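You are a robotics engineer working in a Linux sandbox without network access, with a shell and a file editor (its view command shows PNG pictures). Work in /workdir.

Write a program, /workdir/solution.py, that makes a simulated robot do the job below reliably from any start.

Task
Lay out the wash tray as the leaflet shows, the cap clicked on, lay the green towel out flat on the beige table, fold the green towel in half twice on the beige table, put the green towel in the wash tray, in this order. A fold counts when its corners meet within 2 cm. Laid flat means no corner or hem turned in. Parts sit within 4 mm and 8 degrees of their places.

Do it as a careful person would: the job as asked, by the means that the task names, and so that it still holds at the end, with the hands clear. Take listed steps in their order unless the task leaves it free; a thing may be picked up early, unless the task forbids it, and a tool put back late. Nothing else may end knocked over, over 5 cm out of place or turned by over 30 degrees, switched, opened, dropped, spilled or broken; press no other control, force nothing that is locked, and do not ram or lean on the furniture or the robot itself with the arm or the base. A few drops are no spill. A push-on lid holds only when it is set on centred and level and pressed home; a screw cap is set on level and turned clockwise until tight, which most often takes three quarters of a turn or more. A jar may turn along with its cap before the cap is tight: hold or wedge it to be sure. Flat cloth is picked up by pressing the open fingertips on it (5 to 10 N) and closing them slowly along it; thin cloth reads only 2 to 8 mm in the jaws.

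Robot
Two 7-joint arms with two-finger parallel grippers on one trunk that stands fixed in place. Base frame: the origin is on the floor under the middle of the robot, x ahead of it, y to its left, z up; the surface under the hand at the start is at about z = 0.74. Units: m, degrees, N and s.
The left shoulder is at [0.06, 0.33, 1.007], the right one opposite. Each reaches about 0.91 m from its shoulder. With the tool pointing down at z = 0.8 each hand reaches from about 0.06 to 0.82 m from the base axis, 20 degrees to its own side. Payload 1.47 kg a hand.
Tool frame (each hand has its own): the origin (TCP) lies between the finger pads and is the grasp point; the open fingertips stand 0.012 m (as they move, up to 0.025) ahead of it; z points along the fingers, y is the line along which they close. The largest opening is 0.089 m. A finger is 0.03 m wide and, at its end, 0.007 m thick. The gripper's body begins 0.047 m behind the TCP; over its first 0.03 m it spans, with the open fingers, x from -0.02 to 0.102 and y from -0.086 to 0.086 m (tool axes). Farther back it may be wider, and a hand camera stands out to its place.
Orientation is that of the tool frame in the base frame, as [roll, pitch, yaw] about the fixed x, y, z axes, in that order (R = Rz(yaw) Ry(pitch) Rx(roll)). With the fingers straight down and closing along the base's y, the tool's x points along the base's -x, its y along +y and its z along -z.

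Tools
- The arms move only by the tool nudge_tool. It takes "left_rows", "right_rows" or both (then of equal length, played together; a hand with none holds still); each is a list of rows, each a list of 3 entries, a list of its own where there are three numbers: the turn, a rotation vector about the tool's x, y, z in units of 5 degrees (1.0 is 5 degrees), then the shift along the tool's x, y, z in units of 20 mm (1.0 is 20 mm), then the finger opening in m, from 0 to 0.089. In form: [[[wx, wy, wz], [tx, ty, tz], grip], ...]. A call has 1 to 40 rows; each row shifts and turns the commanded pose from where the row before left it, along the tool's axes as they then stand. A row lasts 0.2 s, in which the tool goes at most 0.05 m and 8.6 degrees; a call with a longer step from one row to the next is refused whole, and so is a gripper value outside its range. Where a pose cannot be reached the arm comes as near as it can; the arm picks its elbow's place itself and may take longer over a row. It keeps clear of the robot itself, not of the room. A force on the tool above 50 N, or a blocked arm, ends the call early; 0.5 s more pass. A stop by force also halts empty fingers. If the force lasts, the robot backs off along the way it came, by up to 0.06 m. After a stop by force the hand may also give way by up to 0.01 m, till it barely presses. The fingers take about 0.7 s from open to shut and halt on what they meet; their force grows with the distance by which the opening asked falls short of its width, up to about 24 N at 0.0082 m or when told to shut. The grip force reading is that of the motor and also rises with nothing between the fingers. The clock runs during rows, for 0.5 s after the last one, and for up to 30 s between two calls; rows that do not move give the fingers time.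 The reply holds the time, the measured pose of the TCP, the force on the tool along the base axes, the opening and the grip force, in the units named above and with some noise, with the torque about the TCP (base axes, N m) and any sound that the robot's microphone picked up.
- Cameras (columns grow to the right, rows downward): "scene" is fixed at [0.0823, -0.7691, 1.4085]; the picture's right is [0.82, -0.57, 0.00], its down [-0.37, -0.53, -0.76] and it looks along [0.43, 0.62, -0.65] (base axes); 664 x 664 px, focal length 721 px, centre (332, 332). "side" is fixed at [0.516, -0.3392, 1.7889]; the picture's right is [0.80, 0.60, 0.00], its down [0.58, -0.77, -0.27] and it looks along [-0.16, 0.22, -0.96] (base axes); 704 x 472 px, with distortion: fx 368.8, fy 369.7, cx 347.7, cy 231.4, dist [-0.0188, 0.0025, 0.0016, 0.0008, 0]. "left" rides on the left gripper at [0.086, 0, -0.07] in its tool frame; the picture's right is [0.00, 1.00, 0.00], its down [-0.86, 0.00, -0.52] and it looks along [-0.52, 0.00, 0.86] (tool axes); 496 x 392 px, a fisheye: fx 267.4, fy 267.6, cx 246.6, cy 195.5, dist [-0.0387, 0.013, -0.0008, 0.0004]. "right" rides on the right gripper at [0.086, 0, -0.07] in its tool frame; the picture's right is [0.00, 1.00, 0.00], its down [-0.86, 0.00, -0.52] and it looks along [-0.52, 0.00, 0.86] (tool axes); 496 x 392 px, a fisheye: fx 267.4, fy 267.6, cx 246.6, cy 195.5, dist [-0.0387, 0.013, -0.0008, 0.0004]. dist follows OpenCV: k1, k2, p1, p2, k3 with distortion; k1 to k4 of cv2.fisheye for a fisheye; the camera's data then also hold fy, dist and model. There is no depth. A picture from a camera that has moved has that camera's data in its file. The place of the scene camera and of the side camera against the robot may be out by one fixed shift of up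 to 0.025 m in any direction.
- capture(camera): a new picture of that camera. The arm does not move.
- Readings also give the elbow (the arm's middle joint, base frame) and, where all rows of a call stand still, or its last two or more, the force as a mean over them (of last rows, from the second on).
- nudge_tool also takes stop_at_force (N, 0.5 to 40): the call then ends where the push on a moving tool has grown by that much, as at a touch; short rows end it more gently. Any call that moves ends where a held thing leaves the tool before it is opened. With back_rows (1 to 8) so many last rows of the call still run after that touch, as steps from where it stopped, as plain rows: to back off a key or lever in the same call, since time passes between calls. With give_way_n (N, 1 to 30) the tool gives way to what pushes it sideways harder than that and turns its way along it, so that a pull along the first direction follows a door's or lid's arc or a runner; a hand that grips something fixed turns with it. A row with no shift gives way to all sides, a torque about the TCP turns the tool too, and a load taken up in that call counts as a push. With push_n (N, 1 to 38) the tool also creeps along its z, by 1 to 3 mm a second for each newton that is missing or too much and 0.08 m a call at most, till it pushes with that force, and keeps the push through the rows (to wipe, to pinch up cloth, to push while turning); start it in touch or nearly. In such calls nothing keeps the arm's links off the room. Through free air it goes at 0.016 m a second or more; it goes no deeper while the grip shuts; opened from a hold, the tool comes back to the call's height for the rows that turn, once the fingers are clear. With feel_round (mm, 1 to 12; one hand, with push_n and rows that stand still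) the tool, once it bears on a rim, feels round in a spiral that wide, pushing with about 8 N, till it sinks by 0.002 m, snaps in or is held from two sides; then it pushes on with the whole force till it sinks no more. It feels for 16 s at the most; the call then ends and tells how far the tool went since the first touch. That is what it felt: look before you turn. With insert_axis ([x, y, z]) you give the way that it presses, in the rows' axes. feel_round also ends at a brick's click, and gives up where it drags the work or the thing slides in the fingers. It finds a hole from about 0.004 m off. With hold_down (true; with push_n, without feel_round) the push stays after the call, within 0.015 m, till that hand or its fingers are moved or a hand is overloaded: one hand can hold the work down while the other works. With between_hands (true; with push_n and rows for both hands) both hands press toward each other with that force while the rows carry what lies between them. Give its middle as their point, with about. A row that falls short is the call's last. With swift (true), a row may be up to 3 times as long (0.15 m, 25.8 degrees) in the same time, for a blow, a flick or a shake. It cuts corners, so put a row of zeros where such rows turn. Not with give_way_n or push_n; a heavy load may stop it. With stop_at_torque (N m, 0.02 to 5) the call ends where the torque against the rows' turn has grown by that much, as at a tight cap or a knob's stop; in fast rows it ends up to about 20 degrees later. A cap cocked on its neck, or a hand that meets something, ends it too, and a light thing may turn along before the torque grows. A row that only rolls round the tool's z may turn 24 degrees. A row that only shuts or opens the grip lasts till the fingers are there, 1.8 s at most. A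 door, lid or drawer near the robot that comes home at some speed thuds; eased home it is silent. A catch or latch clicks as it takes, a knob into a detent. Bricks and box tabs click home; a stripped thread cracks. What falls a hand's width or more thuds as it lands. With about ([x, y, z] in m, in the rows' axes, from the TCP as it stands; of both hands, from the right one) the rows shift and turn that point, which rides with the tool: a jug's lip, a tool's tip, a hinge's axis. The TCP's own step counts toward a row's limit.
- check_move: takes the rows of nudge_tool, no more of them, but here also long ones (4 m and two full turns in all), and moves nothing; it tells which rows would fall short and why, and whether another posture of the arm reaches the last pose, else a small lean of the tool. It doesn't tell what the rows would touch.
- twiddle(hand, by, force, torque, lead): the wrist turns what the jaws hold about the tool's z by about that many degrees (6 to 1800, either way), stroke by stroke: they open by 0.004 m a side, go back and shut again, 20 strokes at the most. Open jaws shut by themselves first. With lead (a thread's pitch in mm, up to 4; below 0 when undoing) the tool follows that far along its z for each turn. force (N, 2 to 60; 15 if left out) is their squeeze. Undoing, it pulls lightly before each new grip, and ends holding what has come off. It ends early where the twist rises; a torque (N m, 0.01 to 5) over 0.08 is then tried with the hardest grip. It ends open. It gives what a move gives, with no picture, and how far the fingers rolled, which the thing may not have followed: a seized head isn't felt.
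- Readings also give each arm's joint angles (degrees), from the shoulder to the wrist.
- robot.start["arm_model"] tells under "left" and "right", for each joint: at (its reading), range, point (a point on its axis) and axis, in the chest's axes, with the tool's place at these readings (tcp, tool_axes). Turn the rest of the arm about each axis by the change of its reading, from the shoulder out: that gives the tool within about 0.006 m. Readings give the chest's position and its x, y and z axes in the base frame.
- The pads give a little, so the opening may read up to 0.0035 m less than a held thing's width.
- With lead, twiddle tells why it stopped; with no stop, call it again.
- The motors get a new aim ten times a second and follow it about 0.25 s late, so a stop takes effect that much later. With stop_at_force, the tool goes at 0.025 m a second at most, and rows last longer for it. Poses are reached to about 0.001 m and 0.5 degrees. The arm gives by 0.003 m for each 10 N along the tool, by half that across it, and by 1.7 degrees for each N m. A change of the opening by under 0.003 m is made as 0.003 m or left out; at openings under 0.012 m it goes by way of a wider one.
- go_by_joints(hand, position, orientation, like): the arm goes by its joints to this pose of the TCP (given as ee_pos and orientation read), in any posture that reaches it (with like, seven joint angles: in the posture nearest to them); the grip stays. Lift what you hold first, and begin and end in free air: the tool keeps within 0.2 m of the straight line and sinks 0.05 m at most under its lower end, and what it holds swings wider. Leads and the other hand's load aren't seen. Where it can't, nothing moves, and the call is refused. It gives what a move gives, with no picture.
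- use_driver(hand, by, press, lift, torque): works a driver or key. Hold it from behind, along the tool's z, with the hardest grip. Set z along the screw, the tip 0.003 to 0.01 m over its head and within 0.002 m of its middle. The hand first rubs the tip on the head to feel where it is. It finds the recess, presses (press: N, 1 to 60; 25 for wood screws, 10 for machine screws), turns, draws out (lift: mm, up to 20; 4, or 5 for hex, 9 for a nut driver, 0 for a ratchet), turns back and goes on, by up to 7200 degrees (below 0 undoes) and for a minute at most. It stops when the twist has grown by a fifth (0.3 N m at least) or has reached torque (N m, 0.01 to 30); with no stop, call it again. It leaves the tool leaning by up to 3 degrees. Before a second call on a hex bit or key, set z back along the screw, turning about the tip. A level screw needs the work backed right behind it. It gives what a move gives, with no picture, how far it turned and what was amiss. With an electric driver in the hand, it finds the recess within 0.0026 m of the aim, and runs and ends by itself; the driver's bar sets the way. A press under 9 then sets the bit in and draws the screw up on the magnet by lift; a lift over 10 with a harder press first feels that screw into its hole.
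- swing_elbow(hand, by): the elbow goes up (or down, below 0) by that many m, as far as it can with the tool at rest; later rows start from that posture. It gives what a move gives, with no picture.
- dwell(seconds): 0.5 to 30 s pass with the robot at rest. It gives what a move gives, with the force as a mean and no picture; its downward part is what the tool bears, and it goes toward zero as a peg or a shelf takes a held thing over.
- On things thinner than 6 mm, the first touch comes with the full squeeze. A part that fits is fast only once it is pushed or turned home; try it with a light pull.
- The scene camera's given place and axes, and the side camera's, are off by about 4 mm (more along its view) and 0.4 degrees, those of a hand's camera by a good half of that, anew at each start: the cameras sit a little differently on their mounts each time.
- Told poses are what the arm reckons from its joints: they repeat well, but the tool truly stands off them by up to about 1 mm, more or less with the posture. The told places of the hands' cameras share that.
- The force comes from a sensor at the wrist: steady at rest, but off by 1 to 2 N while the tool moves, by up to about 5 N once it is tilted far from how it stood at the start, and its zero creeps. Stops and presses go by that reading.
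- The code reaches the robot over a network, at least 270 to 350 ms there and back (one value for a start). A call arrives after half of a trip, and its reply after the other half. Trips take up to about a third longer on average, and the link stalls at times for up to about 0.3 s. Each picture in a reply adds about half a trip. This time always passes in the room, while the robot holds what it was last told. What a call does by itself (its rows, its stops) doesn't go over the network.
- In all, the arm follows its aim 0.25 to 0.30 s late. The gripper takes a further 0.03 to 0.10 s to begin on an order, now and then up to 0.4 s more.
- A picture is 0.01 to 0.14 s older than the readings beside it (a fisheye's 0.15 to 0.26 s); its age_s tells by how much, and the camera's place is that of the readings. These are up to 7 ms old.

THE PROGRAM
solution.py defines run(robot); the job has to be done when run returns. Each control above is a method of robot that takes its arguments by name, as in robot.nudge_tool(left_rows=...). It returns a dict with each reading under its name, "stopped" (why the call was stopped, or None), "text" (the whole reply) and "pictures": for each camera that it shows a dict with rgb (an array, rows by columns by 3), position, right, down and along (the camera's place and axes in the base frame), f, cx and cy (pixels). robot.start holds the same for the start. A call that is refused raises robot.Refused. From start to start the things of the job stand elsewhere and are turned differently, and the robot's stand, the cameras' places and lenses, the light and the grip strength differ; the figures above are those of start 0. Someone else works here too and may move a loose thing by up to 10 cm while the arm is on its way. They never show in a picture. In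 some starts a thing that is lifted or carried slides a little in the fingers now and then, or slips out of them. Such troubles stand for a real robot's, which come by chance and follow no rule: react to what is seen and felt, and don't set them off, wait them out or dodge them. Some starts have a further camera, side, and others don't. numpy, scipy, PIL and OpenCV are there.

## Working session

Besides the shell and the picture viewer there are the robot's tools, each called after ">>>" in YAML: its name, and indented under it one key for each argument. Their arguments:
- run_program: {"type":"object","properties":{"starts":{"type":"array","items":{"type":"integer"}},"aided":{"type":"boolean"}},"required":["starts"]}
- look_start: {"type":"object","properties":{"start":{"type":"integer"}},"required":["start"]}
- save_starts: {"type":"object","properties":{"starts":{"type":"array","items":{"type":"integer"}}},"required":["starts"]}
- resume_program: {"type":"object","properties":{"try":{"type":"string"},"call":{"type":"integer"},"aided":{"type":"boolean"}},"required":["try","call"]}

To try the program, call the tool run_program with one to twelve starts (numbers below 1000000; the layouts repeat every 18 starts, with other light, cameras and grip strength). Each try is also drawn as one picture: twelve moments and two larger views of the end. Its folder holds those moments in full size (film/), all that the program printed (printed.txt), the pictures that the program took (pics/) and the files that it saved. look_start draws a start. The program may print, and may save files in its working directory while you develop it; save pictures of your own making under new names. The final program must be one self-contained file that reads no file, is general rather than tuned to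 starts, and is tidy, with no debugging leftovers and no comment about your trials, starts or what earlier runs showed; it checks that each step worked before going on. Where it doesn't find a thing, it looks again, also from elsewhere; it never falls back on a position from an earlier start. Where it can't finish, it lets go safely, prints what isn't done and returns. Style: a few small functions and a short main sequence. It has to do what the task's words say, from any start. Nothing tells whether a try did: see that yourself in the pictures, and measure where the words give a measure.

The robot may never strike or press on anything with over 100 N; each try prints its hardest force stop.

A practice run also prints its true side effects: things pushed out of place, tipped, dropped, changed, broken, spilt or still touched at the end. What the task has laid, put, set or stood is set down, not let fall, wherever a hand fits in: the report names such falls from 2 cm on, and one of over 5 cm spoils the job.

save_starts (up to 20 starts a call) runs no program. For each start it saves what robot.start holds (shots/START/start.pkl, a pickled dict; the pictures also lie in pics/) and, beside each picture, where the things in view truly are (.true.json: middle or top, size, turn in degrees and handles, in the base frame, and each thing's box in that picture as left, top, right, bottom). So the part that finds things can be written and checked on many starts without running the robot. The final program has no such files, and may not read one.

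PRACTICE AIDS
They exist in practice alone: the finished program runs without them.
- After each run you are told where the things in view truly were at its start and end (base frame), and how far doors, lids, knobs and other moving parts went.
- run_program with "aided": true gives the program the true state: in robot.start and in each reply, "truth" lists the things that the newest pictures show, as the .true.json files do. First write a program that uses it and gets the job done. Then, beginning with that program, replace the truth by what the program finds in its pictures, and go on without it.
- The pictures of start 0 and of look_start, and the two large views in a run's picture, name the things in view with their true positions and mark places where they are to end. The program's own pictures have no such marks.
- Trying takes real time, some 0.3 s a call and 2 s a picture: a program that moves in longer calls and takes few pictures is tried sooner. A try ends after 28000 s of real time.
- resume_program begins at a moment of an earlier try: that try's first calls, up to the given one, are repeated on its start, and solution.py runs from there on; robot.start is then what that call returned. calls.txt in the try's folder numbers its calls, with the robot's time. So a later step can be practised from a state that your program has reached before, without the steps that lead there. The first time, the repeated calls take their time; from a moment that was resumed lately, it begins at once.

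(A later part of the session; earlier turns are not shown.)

```bash
cd /workdir; cat src/head.py src/motion.py src/cam.py
```

```text
"""Lays out the wash tray, then spreads the towel, folds it twice and puts it in the tray."""
import itertools

import cv2
import numpy as np
from scipy import ndimage, optimize
from scipy.spatial import cKDTree
from scipy.spatial.transform import Rotation

TABLE = 0.74
DECK = 0.028
BAY = 0.006
OPEN = 0.089
SIDE = {"left": 1, "right": -1}
OTHER = {"left": "right", "right": "left"}
UP = np.array([0.0, 0.0, 1.0])


class Failed(Exception):
    """A step could not be done."""


# ---------------------------------------------------------------- geometry

def turn(axis, degrees):
    return Rotation.from_rotvec(np.radians(degrees) * np.asarray(axis, float)).as_matrix()


def heading(degrees):
    return np.array([np.cos(np.radians(degrees)), np.sin(np.radians(degrees))])


def bearing(vector):
    return np.degrees(np.arctan2(vector[1], vector[0]))


def wrap(degrees, period=360.0):
    return (degrees + period / 2) % period - period / 2


def unit(vector):
    return vector / max(np.linalg.norm(vector), 1e-9)


def at(xy, height):
    """The point that lies so high over the table."""
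    return np.array([xy[0], xy[1], TABLE + height])


def down(yaw, lean=0.0, toward=None):
    """Tool axes with the camera looking along yaw and the fingers down, or leaning toward a bearing."""
    way = heading(yaw if toward is None else toward)
    return turn([way[1], -way[0], 0], lean) @ turn(UP, yaw) @ np.diag([-1.0, 1.0, -1.0])


def fingertip(gap):
    """How far the fingertips stand ahead of the TCP at this opening."""
    return np.sqrt(0.055 ** 2 - (0.0355 - (OPEN - gap) / 2) ** 2) - 0.030


# ---------------------------------------------------------------- arms

class Kinematics:
    """One arm's geometry, for choosing poses and postures that it can take."""

    def __init__(self, start, hand):
        model, chest = start["arm_model"][hand], np.array(start["chest position"])
        self.side, self.zero, self.limits = SIDE[hand], np.array(model["at"]), np.array(model["range"])
        self.points, self.axes = np.array(model["point"]) + chest, np.array(model["axis"])
        self.tcp, self.tool = np.array(model["tcp"]) + chest, np.array(model["tool_axes"]).T
        self.shoulder = self.points[0]

    def forward(self, joints):
        turns = Rotation.from_rotvec(self.axes * np.radians(joints - self.zero)[:, None]).as_matrix()
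        rot, shift, points, axes = np.eye(3), np.zeros(3), [], []
        for point, axis, step in zip(self.points, self.axes, turns):
            points.append(rot @ point + shift)
            axes.append(rot @ axis)
            rot, shift = rot @ step, shift + rot @ (point - step @ point)
        return rot @ self.tcp + shift, rot @ self.tool, np.array(points), np.array(axes)

    def solve(self, place, axes, margin=10.0):
        """Joint angles with the elbow straight up, or None where a joint would come near its end."""
        swing = -self.side * bearing(place - 0.25 * axes[:, 2] - self.shoulder)
        roll = wrap(swing - 180 + self.side * bearing([axes[1, 1], -axes[0, 1]]))
        joints, free = np.array([swing, 15, 0, 95, 0, 70, roll]), [0, 1, 3, 4, 5, 6]
        for _ in range(30):
            tcp, tool, points, hinges = self.forward(joints)
            error = np.r_[place - tcp, 0.2 * Rotation.from_matrix(axes @ tool.T).as_rotvec()]
            if np.linalg.norm(error) < 5e-4:
                joints[6] = wrap(joints[6])
                fits = np.all(np.abs(joints - self.limits.mean(1)) < np.ptp(self.limits, axis=1) / 2 - margin)
                return joints if fits and joints[3] > 30 else None
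            jacobian = np.c_[np.cross(hinges, tcp - points), 0.2 * hinges][free].T
            step = np.linalg.solve(jacobian.T @ jacobian + 1e-4 * np.eye(6), jacobian.T @ error)
            joints[free] += np.degrees(step) / max(1.0, np.abs(step).max() / 0.5)
        return None


class Arms:
    """Moves the hands through waypoints in the base frame and keeps the newest readings."""

    def __init__(self, robot):
        self.robot, self.now = robot, robot.start
        self.model = {hand: Kinematics(robot.start, hand) for hand in SIDE}
        self.grip, self.snapped = {hand: OPEN for hand in SIDE}, False

    def place(self, hand):
        return np.array(self.now[hand + "_ee_pos"])

    def axes(self, hand):
        return Rotation.from_euler("xyz", self.now[hand + "_orientation"], degrees=True).as_matrix()

    def joints(self, hand):
        return np.array(self.now[hand + "_joint angles"])

    def gap(self, hand):
        return self.now[hand + "_finger_gap"]

    def force(self, hand):
        return np.array(self.now.get(hand + "_mean force", self.now[hand + "_force"]))

    def follow(self, waypoints, speed=0.2, least=1, **options):
        """Runs waypoints {hand: (place, axes, grip)}, None meaning unchanged; True if nothing stopped them."""
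        state = {hand: (self.place(hand), self.axes(hand), self.grip[hand]) for point in waypoints for hand in point}
        rows = {hand: [] for hand in state}
        for point in waypoints:
            goal = {hand: tuple(old if new is None else new for old, new in zip(was, point.get(hand, was)))
                    for hand, was in state.items()}
            spin = {hand: Rotation.from_matrix(state[hand][1].T @ goal[hand][1]).as_rotvec(degrees=True) for hand in state}
            count = int(np.ceil(max(max(np.linalg.norm(goal[hand][0] - state[hand][0]) / (0.2 * speed),
                                        np.linalg.norm(spin[hand]) / 8.4, least) for hand in state)))
            for hand, (place, axes, grip) in state.items():
                for k in range(count):
                    along = axes @ Rotation.from_rotvec(spin[hand] * k / count, degrees=True).as_matrix()
                    shift = along.T @ (goal[hand][0] - place) / count
                    opening = np.clip(grip + (goal[hand][2] - grip) * (k + 1) / count, 0, OPEN)
                    rows[hand].append([(spin[hand] / count / 5).tolist(), (shift / 0.02).tolist(), float(opening)])
            state = goal
        for first in range(0, max(map(len, rows.values())), 40):
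            chunk = {hand: rows[hand][first:first + 40] for hand in rows}
            self.now = self.robot.nudge_tool(**{hand + "_rows": chunk[hand] for hand in chunk}, **options)
            self.grip.update({hand: chunk[hand][-1][2] for hand in chunk})
            self.snapped |= "snap" in self.now["text"]
            if self.now["stopped"] or "out of reach" in self.now["text"]:
                return False
        return True

    def move(self, hand, place=None, axes=None, grip=None, **options):
        return self.follow([{hand: (place, axes, grip)}], **options)

    def reaches(self, hand, poses):
        return all(self.model[hand].solve(*pose) is not None for pose in poses)

    def route(self, hand, start, places, axes):
        """Poses through the places while the tool turns from start to axes the way its wrist allows."""
        model = self.model[hand]
        first, last = model.solve(*start, margin=0.0), model.solve(places[-1], axes, margin=0.0)
        corners = np.array([start[0], *places])
        run = np.r_[0, np.cumsum(np.linalg.norm(np.diff(corners, axis=0), axis=1) + 1e-6)]
        whole = Rotation.from_matrix(axes @ start[1].T).as_rotvec(degrees=True)
        if first is not None and last is not None:
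            roll = SIDE[hand] * (last[6] - last[0] - first[6] + first[0])
            if abs(roll - whole[2]) > 180:
                whole *= 1 - 360 / np.linalg.norm(whole)
        shares = np.unique(np.r_[np.linspace(0, 1, 13), run / run[-1]].round(3))[1:]
        return [(np.array([np.interp(share * run[-1], run, c) for c in corners.T]),
                 Rotation.from_rotvec(whole * share, degrees=True).as_matrix() @ start[1]) for share in shares]

    def swing(self, hand, place, axes):
        """Goes to a pose in free air by the joints, ending with the elbow up."""
        joints = self.model[hand].solve(place, axes, margin=3.0)
        if joints is None:
            return False
        try:
            self.now = self.robot.go_by_joints(hand=hand, position=place.tolist(), like=joints.tolist(),
                                               orientation=Rotation.from_matrix(axes).as_euler("xyz", degrees=True).tolist())
        except self.robot.Refused:
            return False
        return not self.now["stopped"]


# ---------------------------------------------------------------- pictures

# log(red/green), log(blue/green) and log brightness, each against the beige table
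COLOURS = {
    "table": [(0, 0, 0), (0, 0.02, -0.5)],
    "white": [(-0.055, 0.13, 0.35), (-0.06, 0.14, -0.15)],
    "grey": [(-0.09, 0.18, -0.7)],
    "dark": [(0, 0.1, -1.5)],
    "wood": [(0.2, -0.11, -0.3), (0.27, -0.2, -0.9)],
    "green": [(-0.64, -0.15, -0.6), (-0.3, -0.05, -0.45), (-0.6, -0.1, -1.4)],
    "pink": [(0.38, 0.28, 0.1)],
    "magenta": [(0.58, 0.43, -0.55)],
    "orange": [(0.5, -0.55, -0.25), (0.62, -0.7, -0.7)],
    "yellow": [(0.13, -0.65, -0.2), (0.15, -1.2, -0.8)],
    "blue": [(-0.7, 0.65, -0.7)],
}
NAMES = list(COLOURS)
FINGER_ROWS = 335


def tint(rgb):
    logs = np.log(cv2.GaussianBlur(rgb.astype(np.float32), (0, 0), 1.0) + 4)
    return np.stack([logs[..., 0] - logs[..., 1], logs[..., 2] - logs[..., 1], logs.mean(-1)], -1)


def sample(image, pixels):
    """Reads an image between its pixels; 0 beyond its edge."""
    return ndimage.map_coordinates(image, [pixels[..., 1], pixels[..., 0]], order=1)


class View:
    """A picture of a hand's fisheye camera: its geometry and the colour name of each pixel."""

    def __init__(self, picture, mount=np.zeros(6), beige=None):
        self.rgb = picture["rgb"]
        self.told = np.array(picture["position"], float), np.array([picture[k] for k in ("right", "down", "along")], float).T
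        self.focal = np.array([picture["f"], picture["fy"]])
        self.centre = np.array([picture["cx"], picture["cy"]])
        self.lens = np.r_[picture["dist"][::-1], 1.0]
        self.remount(mount)
        self.tint = tint(self.rgb)
        self.beige = self.table_tint() if beige is None else beige
        self.tint -= self.beige
        shades = [(index, shade) for index, name in enumerate(NAMES) for shade in COLOURS[name]]
        distance = [(((self.tint - np.float32(shade)) * np.float32([1, 1, 0.16])) ** 2).sum(-1) for _, shade in shades]
        self.labels = np.array([index for index, _ in shades])[np.argmin(distance, 0)]
        self.labels[FINGER_ROWS:] = NAMES.index("dark")
        blocked = cv2.morphologyEx(self.mask("dark"), cv2.MORPH_OPEN, np.ones((9, 9)))
        self.clear = 1 - cv2.dilate(blocked, np.ones((7, 7)))

    def remount(self, mount):
        """Corrects the told pose by a shift (m) and a turn (rad) along the camera's axes."""
        place, axes = self.told
        self.place, self.axes = place + axes @ mount[:3], axes @ Rotation.from_rotvec(mount[3:]).as_matrix()

    def table_tint(self):
        """The commonest light tint in front of the robot."""
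        pixels = self.pixels(np.mgrid[0.3:0.8:0.01, -0.3:0.4:0.01, TABLE:TABLE + 0.001].reshape(3, -1).T).astype(int)
        columns, rows = pixels[np.all((pixels > 5) & (pixels < [490, 300]), 1)].T
        tints = self.tint[rows, columns][self.tint[rows, columns, 2] > 3.8]
        alike = np.linalg.norm(tints[::10, None, :2] - tints[:, :2], axis=2) < 0.03
        return np.median(tints[alike[alike.sum(1).argmax()]], 0)

    def mask(self, *names):
        return np.isin(self.labels, [NAMES.index(name) for name in names]).astype(np.float32)

    def pixels(self, points):
        local = (points - self.place) @ self.axes
        radius = np.hypot(local[..., 0], local[..., 1]) + 1e-12
        angle = np.minimum(np.arctan2(radius, local[..., 2]), 1.5)
        return self.centre + self.focal * local[..., :2] * (angle * np.polyval(self.lens, angle ** 2) / radius)[..., None]

    def rays(self, pixels):
        flat = (np.asarray(pixels, float) - self.centre) / self.focal
        angle = radius = np.linalg.norm(flat, axis=-1) + 1e-12
        for _ in range(5):
            angle = radius / np.polyval(self.lens, angle ** 2)
        return np.concatenate([flat * (np.sin(angle) / radius)[..., None], np.cos(angle)[..., None]], -1) @ self.axes.T

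    def ground(self, pixels, height=0.0):
        """Where the rays of these pixels come down to a height over the table."""
        rays = self.rays(pixels)
        return self.place + rays * ((TABLE + height - self.place[2]) / np.minimum(rays[..., 2], -1e-3))[..., None]


# ---------------------------------------------------------------- rigid things; a pose is [x, y, height of the foot, yaw]

class Shape:
    """A convex thing of one colour: a rounded rectangle, drawn in by some inset at each height."""

    def __init__(self, colours, length, width, radius, profile):
        self.colours, self.length, self.width = colours.split(), length, width
        self.height, self.round = profile[-1][0], radius * 2 >= length
        self.middle = (profile[0][0] + self.height) / 2
        ways = heading(np.arange(7.5, 360, 15)).T
        centres = np.sign(ways) * (np.array([length, width]) / 2 - radius)
        self.points = np.vstack([np.c_[centres + ways * (radius - inset), np.full(len(ways), z)] for z, inset in profile])
        box = np.array(list(itertools.product(*(np.linspace(-0.5, 0.5, count) for count in (7, 5, 7)))))
        box = box[np.hypot(box[:, 0], box[:, 1]) < (0.57 if self.round else 1)]
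        self.solid = (box + UP / 2) * [length, width, self.height]


def posed(points, pose):
    return points @ turn(UP, pose[3]).T + at(pose[:2], pose[2])


def outline(shape, pose, view, count=80):
    """Points of the shape that lie along its outline in a view, with their pixels and outward normals."""
    rays = posed(shape.points, pose) - view.place
    flat = rays[:, :2] / np.maximum(-rays[:, 2:], 1e-3)
    loop = cv2.convexHull(flat.astype(np.float32), returnPoints=False).ravel()
    loop = np.r_[loop, loop[0]]
    run = np.r_[0, np.cumsum(np.linalg.norm(np.diff(flat[loop], axis=0), axis=1))]
    points = np.stack([np.interp(np.linspace(0, run[-1], count, endpoint=False), run, c) for c in shape.points[loop].T], 1)
    pixels = view.pixels(posed(points, pose))
    normals = (np.roll(pixels, 1, 0) - np.roll(pixels, -1, 0))[:, ::-1] * [1, -1]
    normals *= np.sign(np.sum(normals * (pixels - pixels.mean(0)))) / (np.linalg.norm(normals, axis=1, keepdims=True) + 1e-9)
    return points, pixels, normals


def edges(shape, pose, view, reach):
    """Outline points whose colour edge lies within reach (m), that edge's pixels, the normals, and how many were in sight."""
    points, pixels, normals = outline(shape, pose, view)
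    span = max(2.5, reach * view.focal[0] / np.linalg.norm(at(pose[:2], pose[2]) - view.place))
    steps = np.arange(-span - 1, span + 1.01, 0.5)
    lines = pixels[:, None] + steps[:, None] * normals[:, None]
    profile = ndimage.gaussian_filter1d(sample(view.mask(*shape.colours), lines), 2.0, axis=1, mode="nearest")
    fall = profile[:, :-1] - profile[:, 1:]
    crossing = (profile[:, :-1] >= 0.5) & (profile[:, 1:] < 0.5)
    offsets = steps[:-1] + 0.5 * (profile[:, :-1] - 0.5) / np.maximum(fall, 1e-6)
    offset = offsets[np.arange(len(points)), np.where(crossing, np.abs(offsets), 1e9).argmin(1)]
    found = pixels + np.clip(offset, -99, 99)[:, None] * normals
    in_sight = (sample(view.clear, pixels) > 0.99) & ((pose[2] < 0.007) | (pose[2] + points[:, 2] > DECK))
    good = crossing.any(1) & in_sight & (sample(view.clear, found) > 0.99)
    return points[good], found[good], normals[good], in_sight.sum()


def misfit(pose, views, matches):
    return np.concatenate([np.sum((view.pixels(posed(points, pose)) - found) * normals, 1)
                           for view, (points, found, normals, _) in zip(views, matches)])


def fit(shape, pose, views, free=(0, 1, 3), reaches=(0.015, 0.008, 0.004, 0.002)):
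    """Fits the shape's outline to the views; gives the pose and the share of the outline that agrees."""
    pose, free = np.array(pose, float), [i for i in free if i != 3 or not shape.round]
    scale = np.array([0.001, 0.001, 0.001, 1.0])[free]

    def moved(change):
        return pose + np.bincount(free, change * scale, 4)

    for reach in reaches:
        matches = [edges(shape, pose, view, reach) for view in views]
        if sum(len(match[0]) for match in matches) < 15:
            return pose, 0.0
        pose = moved(optimize.least_squares(lambda change: np.r_[misfit(moved(change), views, matches), 0.05 * change],
                                            np.zeros(len(free)), loss="cauchy", f_scale=reach * 350, max_nfev=8).x)
    return pose, np.sum(np.abs(misfit(pose, views, matches)) < 2.2) / max(sum(match[3] for match in matches), 45)


def find(shape, views, wanted=lambda pose: True, height=0.0):
    """The pose that agrees best with all views, starting from the blobs of the shape's colour in each."""
    tried, best = [], (None, 0.0)
    for view in views:
        mask = cv2.morphologyEx(view.mask(*shape.colours), cv2.MORPH_OPEN, np.ones((3, 3))).astype(np.uint8)
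        for contour in cv2.findContours(mask, cv2.RETR_EXTERNAL, cv2.CHAIN_APPROX_NONE)[0]:
            centre, sides, yaw = cv2.minAreaRect(view.ground(contour[:, 0], height + shape.middle)[:, :2].astype(np.float32))
            pose = np.array([*centre, height, yaw + 90 * (sides[1] > sides[0])])
            sized = 0.5 * shape.width < min(sides) and max(sides) < 1.3 * shape.length + 2 * shape.height
            if not sized or not wanted(pose) or sum(np.linalg.norm(pose[:2] - old) < 0.01 for old in tried) > 1:
                continue
            tried.append(pose[:2])
            best = max(best, fit(shape, pose, views), key=lambda result: result[1])
    return best


def calibrate(shape, pose, views):
    """The camera's true seat on its mount, and the shape's pose, from views of it from several sides."""
    scale, state = np.r_[0.001, 0.001, 0, 0.2, [0.001] * 3, [0.002] * 3], np.zeros(10)

    def errors(state, matches):
        for view in views:
            view.remount(state[4:] * scale[4:])
        return np.r_[misfit(pose + state[:4] * scale[:4], views, matches), 0.01 * state[:4], 0.7 * state[4:]]

    for reach in (0.01, 0.005, 0.003):
        matches = [edges(shape, pose + state[:4] * scale[:4], view, reach) for view in views]
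        state = optimize.least_squares(errors, state, args=(matches,), loss="cauchy", f_scale=reach * 250).x
        errors(state, matches)
    return state[4:] * scale[4:], pose + state[:4] * scale[:4]
```

```bash
cd /workdir; cat src/towel.py
```

```text
# ---------------------------------------------------------------- handling the towel

PLY = 0.0065
WIDEST = 0.372
# a fold's path: the share of the way, and the height as a share of half the way
ARC = ((0.03, 0.3), (0.17, 0.68), (0.35, 0.9), (0.5, 0.97), (0.65, 0.8), (0.8, 0.5), (0.92, 0.22), (1, 0))
# letting one or two layers go, so that the rear finger rolls their pleat out forward: the shift, the rise and the opening
WIPES = {1: ((0.028, 0.002, 0.06), (0.042, 0.008, 0.06), (0.062, 0.016, 0.06)), 2: ((0.016, 0, 0.04), (0.026, 0.008, 0.04), (0.04, 0.018, 0.036))}


def across(tip, first, keep=np.zeros(2)):
    """Ways to pinch across a tip: a cost, the yaw and ever wider pinches. The finger toward keep stays put."""
    sizes = ((0.02, 0.04), (0.029, 0.052), (0.038, 0.068), (0.052, 0.068), (0.065, 0.068))[first:]
    for deeper, skew, flip in itertools.product(range(4), (0, 35, -35), (0, 180)):
        yaw = tip.out + skew + flip
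        shift = 0.012 * heading(yaw + 90) * np.sign(heading(yaw + 90) @ keep)
        yield 36 * deeper + abs(skew), yaw, [(tip.inside(depth), down(yaw), gap, shift) for depth, gap in sizes[deeper:deeper + 3]]


def along(hand, edge, out, layers, inward=np.zeros(2)):
    """Ways to pinch along a hem: the outer finger, held lower, sweeps all layers against the inner one."""
    margin, gaps = (0.005 if layers > 1 else 0.0), np.array([0, 0.014]) + TUNE.get("gap%d" % layers, {1: 0.046, 2: 0.052, 4: 0.072}[layers])
    yaws = sorted(bearing(out) + np.array([90, -90]), key=lambda yaw: -heading(yaw) @ [-1, SIDE[hand]])
    for inset, yaw in itertools.product((0, 0.01, 0.02, 0.03), yaws):
        axes = down(yaw, -TUNE.get("tilt%d" % layers, 3 * layers), bearing(out))
        spot = edge + inset * inward + margin * out - 0.025 * axes[:2, 2]
        yield 1500 * inset, yaw, [(spot - out * gap / 2, axes, gap, out * (0.003 - gap / 2)) for gap in gaps]


def abreast(middle, line, width, height, yaws):
    """Waypoint with the hands a width apart on a line, the left one leaning clear of its neighbours; the yaws count from that line."""
    outward = turn([0, -1, 0], np.clip(140 * (middle[0] - 0.56), 0, 22))
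    return {hand: (at(middle + SIDE[hand] * width / 2 * heading(line), height), outward @ down(yaw + line, 13 * (hand == "left"), line), None)
            for hand, yaw in yaws.items()}


def poses_of(hand, waypoints):
    return [point[hand][:2] for point in waypoints]


class Towel:
    """Spreads the towel on the free strip of table to the left of the tray."""

    def __init__(self, bench, things):
        self.bench, self.origin, self.pinched, self.last, self.tails, self.tree = bench, bench.tray[:2], {}, [], [], None
        self.near, self.middle = max(self.origin[0] - 0.135, 0.29), self.origin[1] + 0.377
        x, y = (bench.clutter[:, :2] - self.origin).T
        self.things = np.vstack([bench.clutter[(x > 0.21) | (y > 0.606)], things])

    def see(self, hand="right", y=0.0, height=0.34):
        bench = self.bench
        bench.travel(hand, at([self.near + 0.07, self.middle + y], height), down(180, 17, 0), OPEN)
        view = bench.look(hand)
        tray, agreement = fit(TRAY, bench.tray, [view])
        if hand == "right" and agreement > 0.4 and np.linalg.norm(tray[:2] - bench.tray[:2]) > 0.005:
            note("tray moved", tray - bench.tray, agreement)
            bench.tray = tray
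        rim = [bench.in_tray(x, y, DECK) for x in np.arange(-0.153, 0.154, 0.004) for y in (-0.142, 0.144)]
        self.tree = cKDTree(np.vstack([self.things, rim]))
        return Outline(view, self.origin)

    def overlook(self):
        """The towel's outline, seen from over the strip or else from further to the right or left."""
        self.bench.park("left")
        for y in (0.0, -0.2, -0.35, 0.1):
            outline = self.see(y=y)
            report(self, "see", outline)
            if outline.tips and outline.centre[1] > self.middle + y - 0.2:
                return outline
        raise Failed("the towel was not found")

    def clear_way(self, hand, poses, gap):
        """The room that a hand has along some poses, or -1 if the arm cannot follow them."""
        roll = None
        for place, axes in poses:
            joints = self.bench.model[hand].solve(place, axes, margin=5.0)
            if joints is None or roll is not None and abs(joints[6] - roll) > 130:
                return -1.0
            roll = joints[6]
        return room(self.tree, poses, gap)

    def choose(self, hand, ways, path):
        """The cheapest of some ways to pinch after which the hand can follow path(yaw, spot), or None."""
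        best = None
        for cost, yaw, pinches in ways:
            if best and best[0] <= cost:
                break
            spot, axes, gap, shift = pinches[0]
            free = self.clear_way(hand, [(at(spot, 0.03), axes)] + path(yaw, spot + shift), gap)
            cost += 8000 * max(0.012 - free, 0)
            if free > 0 and (best is None or cost < best[0]):
                best = cost, yaw, pinches
        return best

    def holds(self, hands):
        return all(self.bench.gap(hand) > 0.0015 and self.bench.grip[hand] < 0.001 for hand in hands)

    def pinch(self, hand, pinches):
        """Presses the open fingertips on the cloth and closes them along it, till they hold it."""
        bench = self.bench
        for spot, axes, gap, shift in pinches:
            if not bench.travel(hand, at(spot, 0.06), axes, gap):
                break
            bench.move(hand, at(spot, 0.015), stop_at_force=5)
            if bench.place(hand)[2] > TABLE + 0.043 and 0.1 < bench.from_tray(spot)[1] < 0.19:
                note("pinch on the rim")
                continue
            bench.move(hand, bench.place(hand) + np.r_[0.85 * shift, 0], grip=0.009, least=int(gap / 0.007), push_n=7)
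            bench.follow([{hand: (bench.place(hand) + np.r_[0.15 * shift, 0.002], None, 0.004)}, {hand: (None, None, 0.0)}])
            if self.holds([hand]) and bench.now[hand + "_grasp_force"] < 12:
                note("pinch weak", bench.gap(hand), bench.now[hand + "_grasp_force"])
                for grip in (bench.gap(hand) + 0.006, 0.0):
                    bench.move(hand, grip=grip)
            self.pinched[hand] = gap, np.r_[shift, 0] @ axes[:, 1]
            note("pinch", hand, gap, bench.gap(hand), bench.now[hand + "_grasp_force"], bench.place(hand)[2] - TABLE)
            if self.holds([hand]):
                return True
        return False

    def release(self, hands):
        """Opens the hands the way they closed, which draws the pleats out again, and lifts them."""
        bench = self.bench
        ends = {hand: bench.place(hand) - self.pinched[hand][1] * bench.axes(hand)[:, 1] * [1, 1, 0] for hand in hands}
        self.last = [end[:2] for end in ends.values()]
        bench.follow([{hand: (end, None, self.pinched[hand][0]) for hand, end in ends.items()}], least=6)
        bench.follow([{hand: (at(end, height), None, None) for hand, end in ends.items()} for height in (0.09, 0.27)], speed=0.22)

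    def put_down(self):
        """Lays down whatever a hand still holds and lets go."""
        bench = self.bench
        holding = [hand for hand in SIDE if self.holds([hand])]
        for hand in set(SIDE) - set(holding):
            bench.move(hand, grip=0.04)
            bench.park(hand)
        if len(holding) == 1:
            hand = holding[0]
            height = bench.place(hand)[2] - TABLE
            goal = [self.near + 0.14, self.middle + SIDE[hand] * 0.1] if height > 0.06 else bench.place(hand)
            bench.follow([{hand: (at(goal, level), None, None)} for level in (height, min(height, 0.05))])
        elif holding:
            bench.follow([{hand: (at(bench.place(hand), 0.05), None, None) for hand in holding}])
        if holding:
            self.release(holding)

    def lift_path(self, ends, way, yaws):
        """Waypoints that lift both hands from their ends and square them up over where the lay begins."""
        middle, between = (ends["left"] + ends["right"])[:2] / 2, (ends["left"] - ends["right"])[:2]
        top, line, width = np.array([self.near + 0.135 - 0.11 * way, self.middle]), bearing(between), np.linalg.norm(between)
        return [abreast(middle + share * (top - middle), line + share * wrap(90 - line), width, height, yaws)
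                for share, height in ((0, 0.13), (0.33, 0.23), (0.67, 0.29), (1, 0.32))]

    def lay_path(self, way, width, yaws, swing=0.0):
        """Waypoints that brush the hanging towel onto the table and draw it out, away from the robot if way is 1."""
        y = self.middle + np.clip(0.5 * (width - 0.356), 0, 0.007)
        return [abreast(np.array([self.near + 0.135 + way * (0.095 - left), y]), 90, width, height, yaws) for left, height in (
            (0.26 + swing, 0.305), (0.22 + 0.8 * swing, 0.275), (0.14 + 0.35 * swing, 0.21), (0.08, 0.125), (0.025, 0.055), (0, 0.032))]

    def stretch(self):
        """Draws the hands apart till the cloth between them is taut; gives their distance."""
        bench = self.bench
        for _ in range(3):
            middle = (bench.place("left") + bench.place("right")) / 2
            bench.follow([{hand: (middle + [0, SIDE[hand] * 0.23, 0], None, None) for hand in SIDE}], speed=0.025, stop_at_force=2.5)
            bench.now = bench.robot.dwell(seconds=0.5)
            width = np.linalg.norm(bench.place("left") - bench.place("right"))
            if (bench.force("right") - bench.force("left"))[1] > 2 or width > 0.45:
                break
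        note("span", width)
        return width

    def lay(self, way, yaws):
        """Lifts the towel by both hands, pulls it taut and draws it out on the table."""
        bench = self.bench
        if bench.follow(self.lift_path({hand: bench.place(hand) for hand in SIDE}, way, yaws), speed=0.16) and self.holds(SIDE):
            width = min(self.stretch() - 0.005, WIDEST)
            for slack, swing in itertools.product(np.arange(0, 0.1, 0.01), (0.06, 0.04, 0.02, 0)):
                path = self.lay_path(way, width - slack, yaws, swing)
                if all(self.clear_way(hand, poses_of(hand, path), 0.04) > 0.002 for hand in SIDE):
                    note("lay", way, width - slack, swing)
                    if self.holds(SIDE) and bench.follow(path[:1], speed=0.1) and bench.follow(path[1:], speed=TUNE.get("lay", 0.18)):
                        return self.release(list(SIDE))
                    break
        self.put_down()

    def edge_ways(self, hand, tip, other, out):
        """Ways to take a tip at the end of an edge: along the hem if it is a square corner, else across it."""
        inward = unit(other.place - tip.place)
        if not (60 < tip.angle < 115 and tip.aim(other) < 25 and tip.blunt < 0.012):
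            return across(tip, int(tip.angle > 60), inward)
        hem, side = sorted(tip.sides, key=lambda side: -side @ inward)
        return along(hand, tip.place + hem * (0.02 + 0.035 * max(side @ inward, 0)), out, 1, hem)

    def lay_by(self, outline, pair):
        """Lays the towel out by two tips, keeping its face up; False if the hands cannot do that."""
        plans = []
        for tips in (dict(zip(SIDE, pair)), dict(zip(SIDE, pair[::-1]))):
            ends = {hand: tip.end for hand, tip in tips.items()}
            line = bearing(ends["left"] - ends["right"])
            way = np.sign((outline.centre - ends["left"]) @ heading(line + 90))
            if abs(wrap(90 - line)) < 100:
                grips = {hand: self.choose(hand, self.edge_ways(hand, tips[hand], tips[OTHER[hand]], way * heading(line - 90)),
                                           lambda yaw, _: poses_of(hand, self.lift_path(ends, way, {hand: yaw - line})[1::2]
                                                                + self.lay_path(way, 0.36, {hand: yaw - line}))) for hand in SIDE}
                if all(grips.values()):
                    plans.append((grips["left"][0] + grips["right"][0] + abs(wrap(90 - line)), way, line, grips))
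        note("lay_by", [tip.end - self.origin for tip in pair], [plan[:3] for plan in plans])
        if not plans:
            return False
        _, way, line, grips = min(plans, key=lambda plan: plan[0])
        if all(self.pinch(hand, grips[hand][2]) for hand in ("right", "left")):
            self.lay(way, {hand: grips[hand][1] - line for hand in SIDE})
        else:
            self.put_down()
        return True

    def trail_path(self, hand, tip, yaw):
        """Poses that lift a pinched tip till the towel hangs free, and trail it out toward the hand's own side."""
        side, x = SIDE[hand], self.near + 0.04
        spin = wrap(side * 90 - tip.out)
        start, end = np.array([x, self.middle - side * 0.155]), np.array([x, self.middle + side * 0.185])
        return [(at(place, height), down(yaw + share * spin, lean, -side * 90)) for place, height, share, lean in (
            (tip.end, 0.15, 0, 0), (0.7 * tip.end + 0.3 * start, 0.27, 0.33, 0), (0.4 * tip.end + 0.6 * start, 0.36, 0.67, 20),
            (start, 0.44, 1, 38), (start, 0.52, 1, 48), ((start + end) / 2, 0.35, 1, 24), (end, 0.2, 1, 0))]

    def open_out(self, outline):
        """Trails the towel out by a tip, takes its tail, which is a corner, and lays it out between the two."""
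        bench = self.bench

        def whole_path(yaw, _):
            laid = {hand: yaw + wrap(SIDE[hand] * 90 - tip.out) - 90}
            return self.trail_path(hand, tip, yaw) + poses_of(hand, self.lay_path(1, WIDEST, laid) + self.lay_path(-1, WIDEST, laid))

        for tip, hand in itertools.product(sorted(outline.tips, key=self.doubt), SIDE):
            grip = self.choose(hand, across(tip, int(tip.angle > 80)), whole_path)
            if grip:
                break
        else:
            raise Failed("the towel is out of reach")
        other, held = OTHER[hand], self.trail_path(hand, tip, grip[1])
        note("open_out", hand, tip.end - self.origin, tip.angle, grip[:2])
        bench.park(other)
        if self.pinch(hand, grip[2]) and bench.follow([{hand: (*pose, None)} for pose in held], speed=0.16) and self.holds([hand]):
            trail = self.see(other, SIDE[other] * 0.15, 0.25)
            tail = min(trail.tips, key=lambda tip: SIDE[hand] * tip.end[1], default=None)
            note("tail", tail and (tail.end - self.origin, tail.angle, tail.out, trail.stripe_slant(), np.linalg.norm(tail.end - held[-1][0][:2])))
            if tail and np.linalg.norm(tail.end - held[-1][0][:2]) > TUNE.get("tail", (0.315, 0.3, 0.26))[min(len(self.tails), 2)]:
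                spin, way = np.clip(wrap(SIDE[other] * 90 - tail.out), -45, 45), SIDE[hand] * trail.stripe_slant()
                take = self.choose(other, across(tail, int(tail.angle > 60)),
                                   lambda yaw, _: poses_of(other, self.lay_path(way, WIDEST, {other: yaw + spin - 90})))
                if take and self.pinch(other, take[2]):
                    self.tails = []
                    return self.lay(way, {hand: grip[1] + wrap(SIDE[hand] * 90 - tip.out) - 90, other: take[1] + spin - 90})
            self.tails += [tail.end] if tail else []
        self.put_down()

    def was_held(self, tip):
        return any(np.linalg.norm(tip.end - old) < 0.07 for old in self.last)

    def doubt(self, tip):
        """How unlike a corner worth taking a tip is; the tail of the last trail is a sure one."""
        return tip.angle + 80 * self.was_held(tip) - 80 * any(np.linalg.norm(tip.end - tail) < 0.04 for tail in self.tails[-1:])

    def flat_corners(self, outline):
        """The corners if the towel lies flat and well inside the strip."""
        corners = outline.corners(0)
        if corners:
            x, y = self.bench.from_tray(np.vstack(list(corners.values())))
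            return corners if x.min() > -0.18 and 0.168 < y.min() and y.max() < 0.592 else None

    def spread(self, outline, force=False):
        """Works the towel till it lies flat, at least once if forced; gives its corners."""
        best, stalls = (0.6 * SHORT * LONG, 1) if force else (0.0, 0)
        for _ in range(24):
            if not force and self.flat_corners(outline):
                return self.flat_corners(outline)
            force, stalls, best = False, (stalls + 1) * (outline.area < best + 0.003), max(best, outline.area)
            pairs = sorted(outline.long_edges(), key=lambda pair: pair[0] + (2 if stalls else -1) * all(map(self.was_held, pair[1:])))
            pairs = pairs + outline.diagonals() if stalls < 2 + 2 * (outline.area > 0.85 * SHORT * LONG) else []
            if not any(self.lay_by(outline, pair[1:]) for pair in pairs):
                best = 0.0
                self.open_out(outline)
            outline = self.overlook()
        raise Failed("the towel is not laid out flat")

    def fold_path(self, edge, target, start, layers, yaw):
        """Poses that carry a pinch near an edge up over the crease and down to its mirror image near the target."""
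        out = unit(edge - target)
        end = start + target - edge + out * (2 * (edge - start) @ out - TUNE.get("over%d" % layers, {1: -0.006, 2: -0.002}[layers]))
        return [(at(start + share * (end - start), 0.025 + PLY * (2 * layers + 1) * share + rise * np.linalg.norm(end - start) / 2), down(yaw))
                for share, rise in TUNE.get("arc", ARC)]

    def fold(self, jobs, layers):
        """Takes each hand's point of a hem over to its point of the opposite hem."""
        bench, out = self.bench, unit(sum(edge - target for edge, target in jobs.values()))
        middle = np.mean([edge for edge, _ in jobs.values()], 0)
        grips = {hand: self.choose(hand, along(hand, edge, out, layers, unit(middle - edge)),
                                   lambda yaw, spot: self.fold_path(edge, target, spot, layers, yaw)) for hand, (edge, target) in jobs.items()}
        note("fold", {hand: grip and grip[:2] for hand, grip in grips.items()})
        if not all(grips.values()) or not all(self.pinch(hand, grips[hand][2]) for hand in jobs):
            return self.put_down()
        paths = {hand: self.fold_path(*jobs[hand], (bench.place(hand) + 0.025 * bench.axes(hand)[:, 2])[:2], layers, grips[hand][1]) for hand in jobs}
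        tell(self, "PINCHED")
        bench.follow([{hand: (*paths[hand][k], None) for hand in jobs} for k in range(len(ARC))], speed=0.1)
        tell(self, "ARC")
        for shift, rise, gap in TUNE.get("wipe%d" % layers, WIPES[layers]):
            bench.follow([{hand: (path[-1][0] + np.r_[-shift * out, rise], None, gap) for hand, path in paths.items()}], speed=0.06, least=2)
            tell(self, "WIPE")
        bench.follow([{hand: (bench.place(hand) + 0.16 * UP, None, None) for hand in jobs}])

    def fold_lengthwise(self, corners):
        """Folds the far hem onto the near one, a little to the left: the second fold pushes this layer out at the right."""
        left = unit(np.sum(corners["left"] - corners["right"], 0))
        inset = {hand: -SIDE[hand] * 0.02 * left for hand in SIDE}
        self.fold({hand: (corners[hand][1] + inset[hand], corners[hand][0] + inset[hand] + TUNE.get("skew", 0.011) * left) for hand in ("right", "left")}, 1)

    def fold_crosswise(self, corners):
        self.bench.park("right")
        share = TUNE.get("share", 0.55)
        self.fold({"left": tuple([share, 1 - share] @ corners[hand] for hand in ("right", "left"))}, 2)

    def stow(self, corners):
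        """Takes the folded towel by its crease and draws it over the rim into the tray's bay."""
        bench, crease = self.bench, corners["right"].mean(0)
        out, carry = unit(crease - corners["left"].mean(0)), TUNE.get("carry", 0.13)
        spin = wrap(bench.tray[3] - 90 - bearing(out))

        def path(yaw, _=None):
            way = ((np.clip(bench.from_tray(crease)[1] - 0.11, 0.08, 0.27), carry), (0.08, carry), (0.02, 0.08), (-0.03, 0.04))
            return [(at(crease - 0.05 * out, 0.06), down(yaw))] + [(bench.in_tray(-0.05, y, height), down(yaw + spin)) for y, height in way]

        grip = self.choose("right", along("right", crease, out, 4), path)
        note("stow", grip and grip[:2])
        if grip and self.pinch("right", grip[2]):
            tell(self, "PINCHED")
            bench.follow([{"right": (*pose, None)} for pose in path(grip[1])], speed=0.11)
            bench.move("right", bench.place("right") + TUNE.get("lift", 0.006) * UP)
            self.release(["right"])

    def in_bay(self):
        """Whether the towel lies in the tray's bay, folded twice."""
        bench = self.bench
        bench.travel("right", bench.in_tray(-0.09, 0.05, 0.27), down(180, 17, 0), OPEN)
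        outline = Outline(bench.look("right"), self.origin, 0.02)
        report(self, "bay", outline)
        if not outline.corners(2):
            return False
        x, y = bench.from_tray(outline.ring)
        note("in bay", x.min(), x.max(), y.min(), y.max())
        return np.abs(x + 0.044).max() < 0.105 and np.abs(y).max() < 0.143

    def advance(self, step, corners, folds):
        """Repeats a step while the towel stays as it was; gives its corners once it shows one more fold, else None."""
        for _ in range(3):
            step(corners)
            outline = self.overlook()
            if outline.corners(folds + 1):
                return outline.corners(folds + 1)
            corners = outline.corners(folds)
            if not corners:
                return None

    def finish(self):
        """Spreads, folds and stows the towel, beginning anew where a step has gone wrong."""
        for attempt in range(TUNE.get("attempts", 5)):
            corners = self.spread(self.overlook(), force=attempt > 0)
            corners = self.advance(self.fold_lengthwise, corners, 0)
            corners = corners and self.advance(self.fold_crosswise, corners, 1)
            for _ in range(3):
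                if corners:
                    self.stow(corners)
                    if self.in_bay():
                        return
                    corners = self.overlook().corners(2)
        raise Failed("the towel is not folded twice and in the tray")
```

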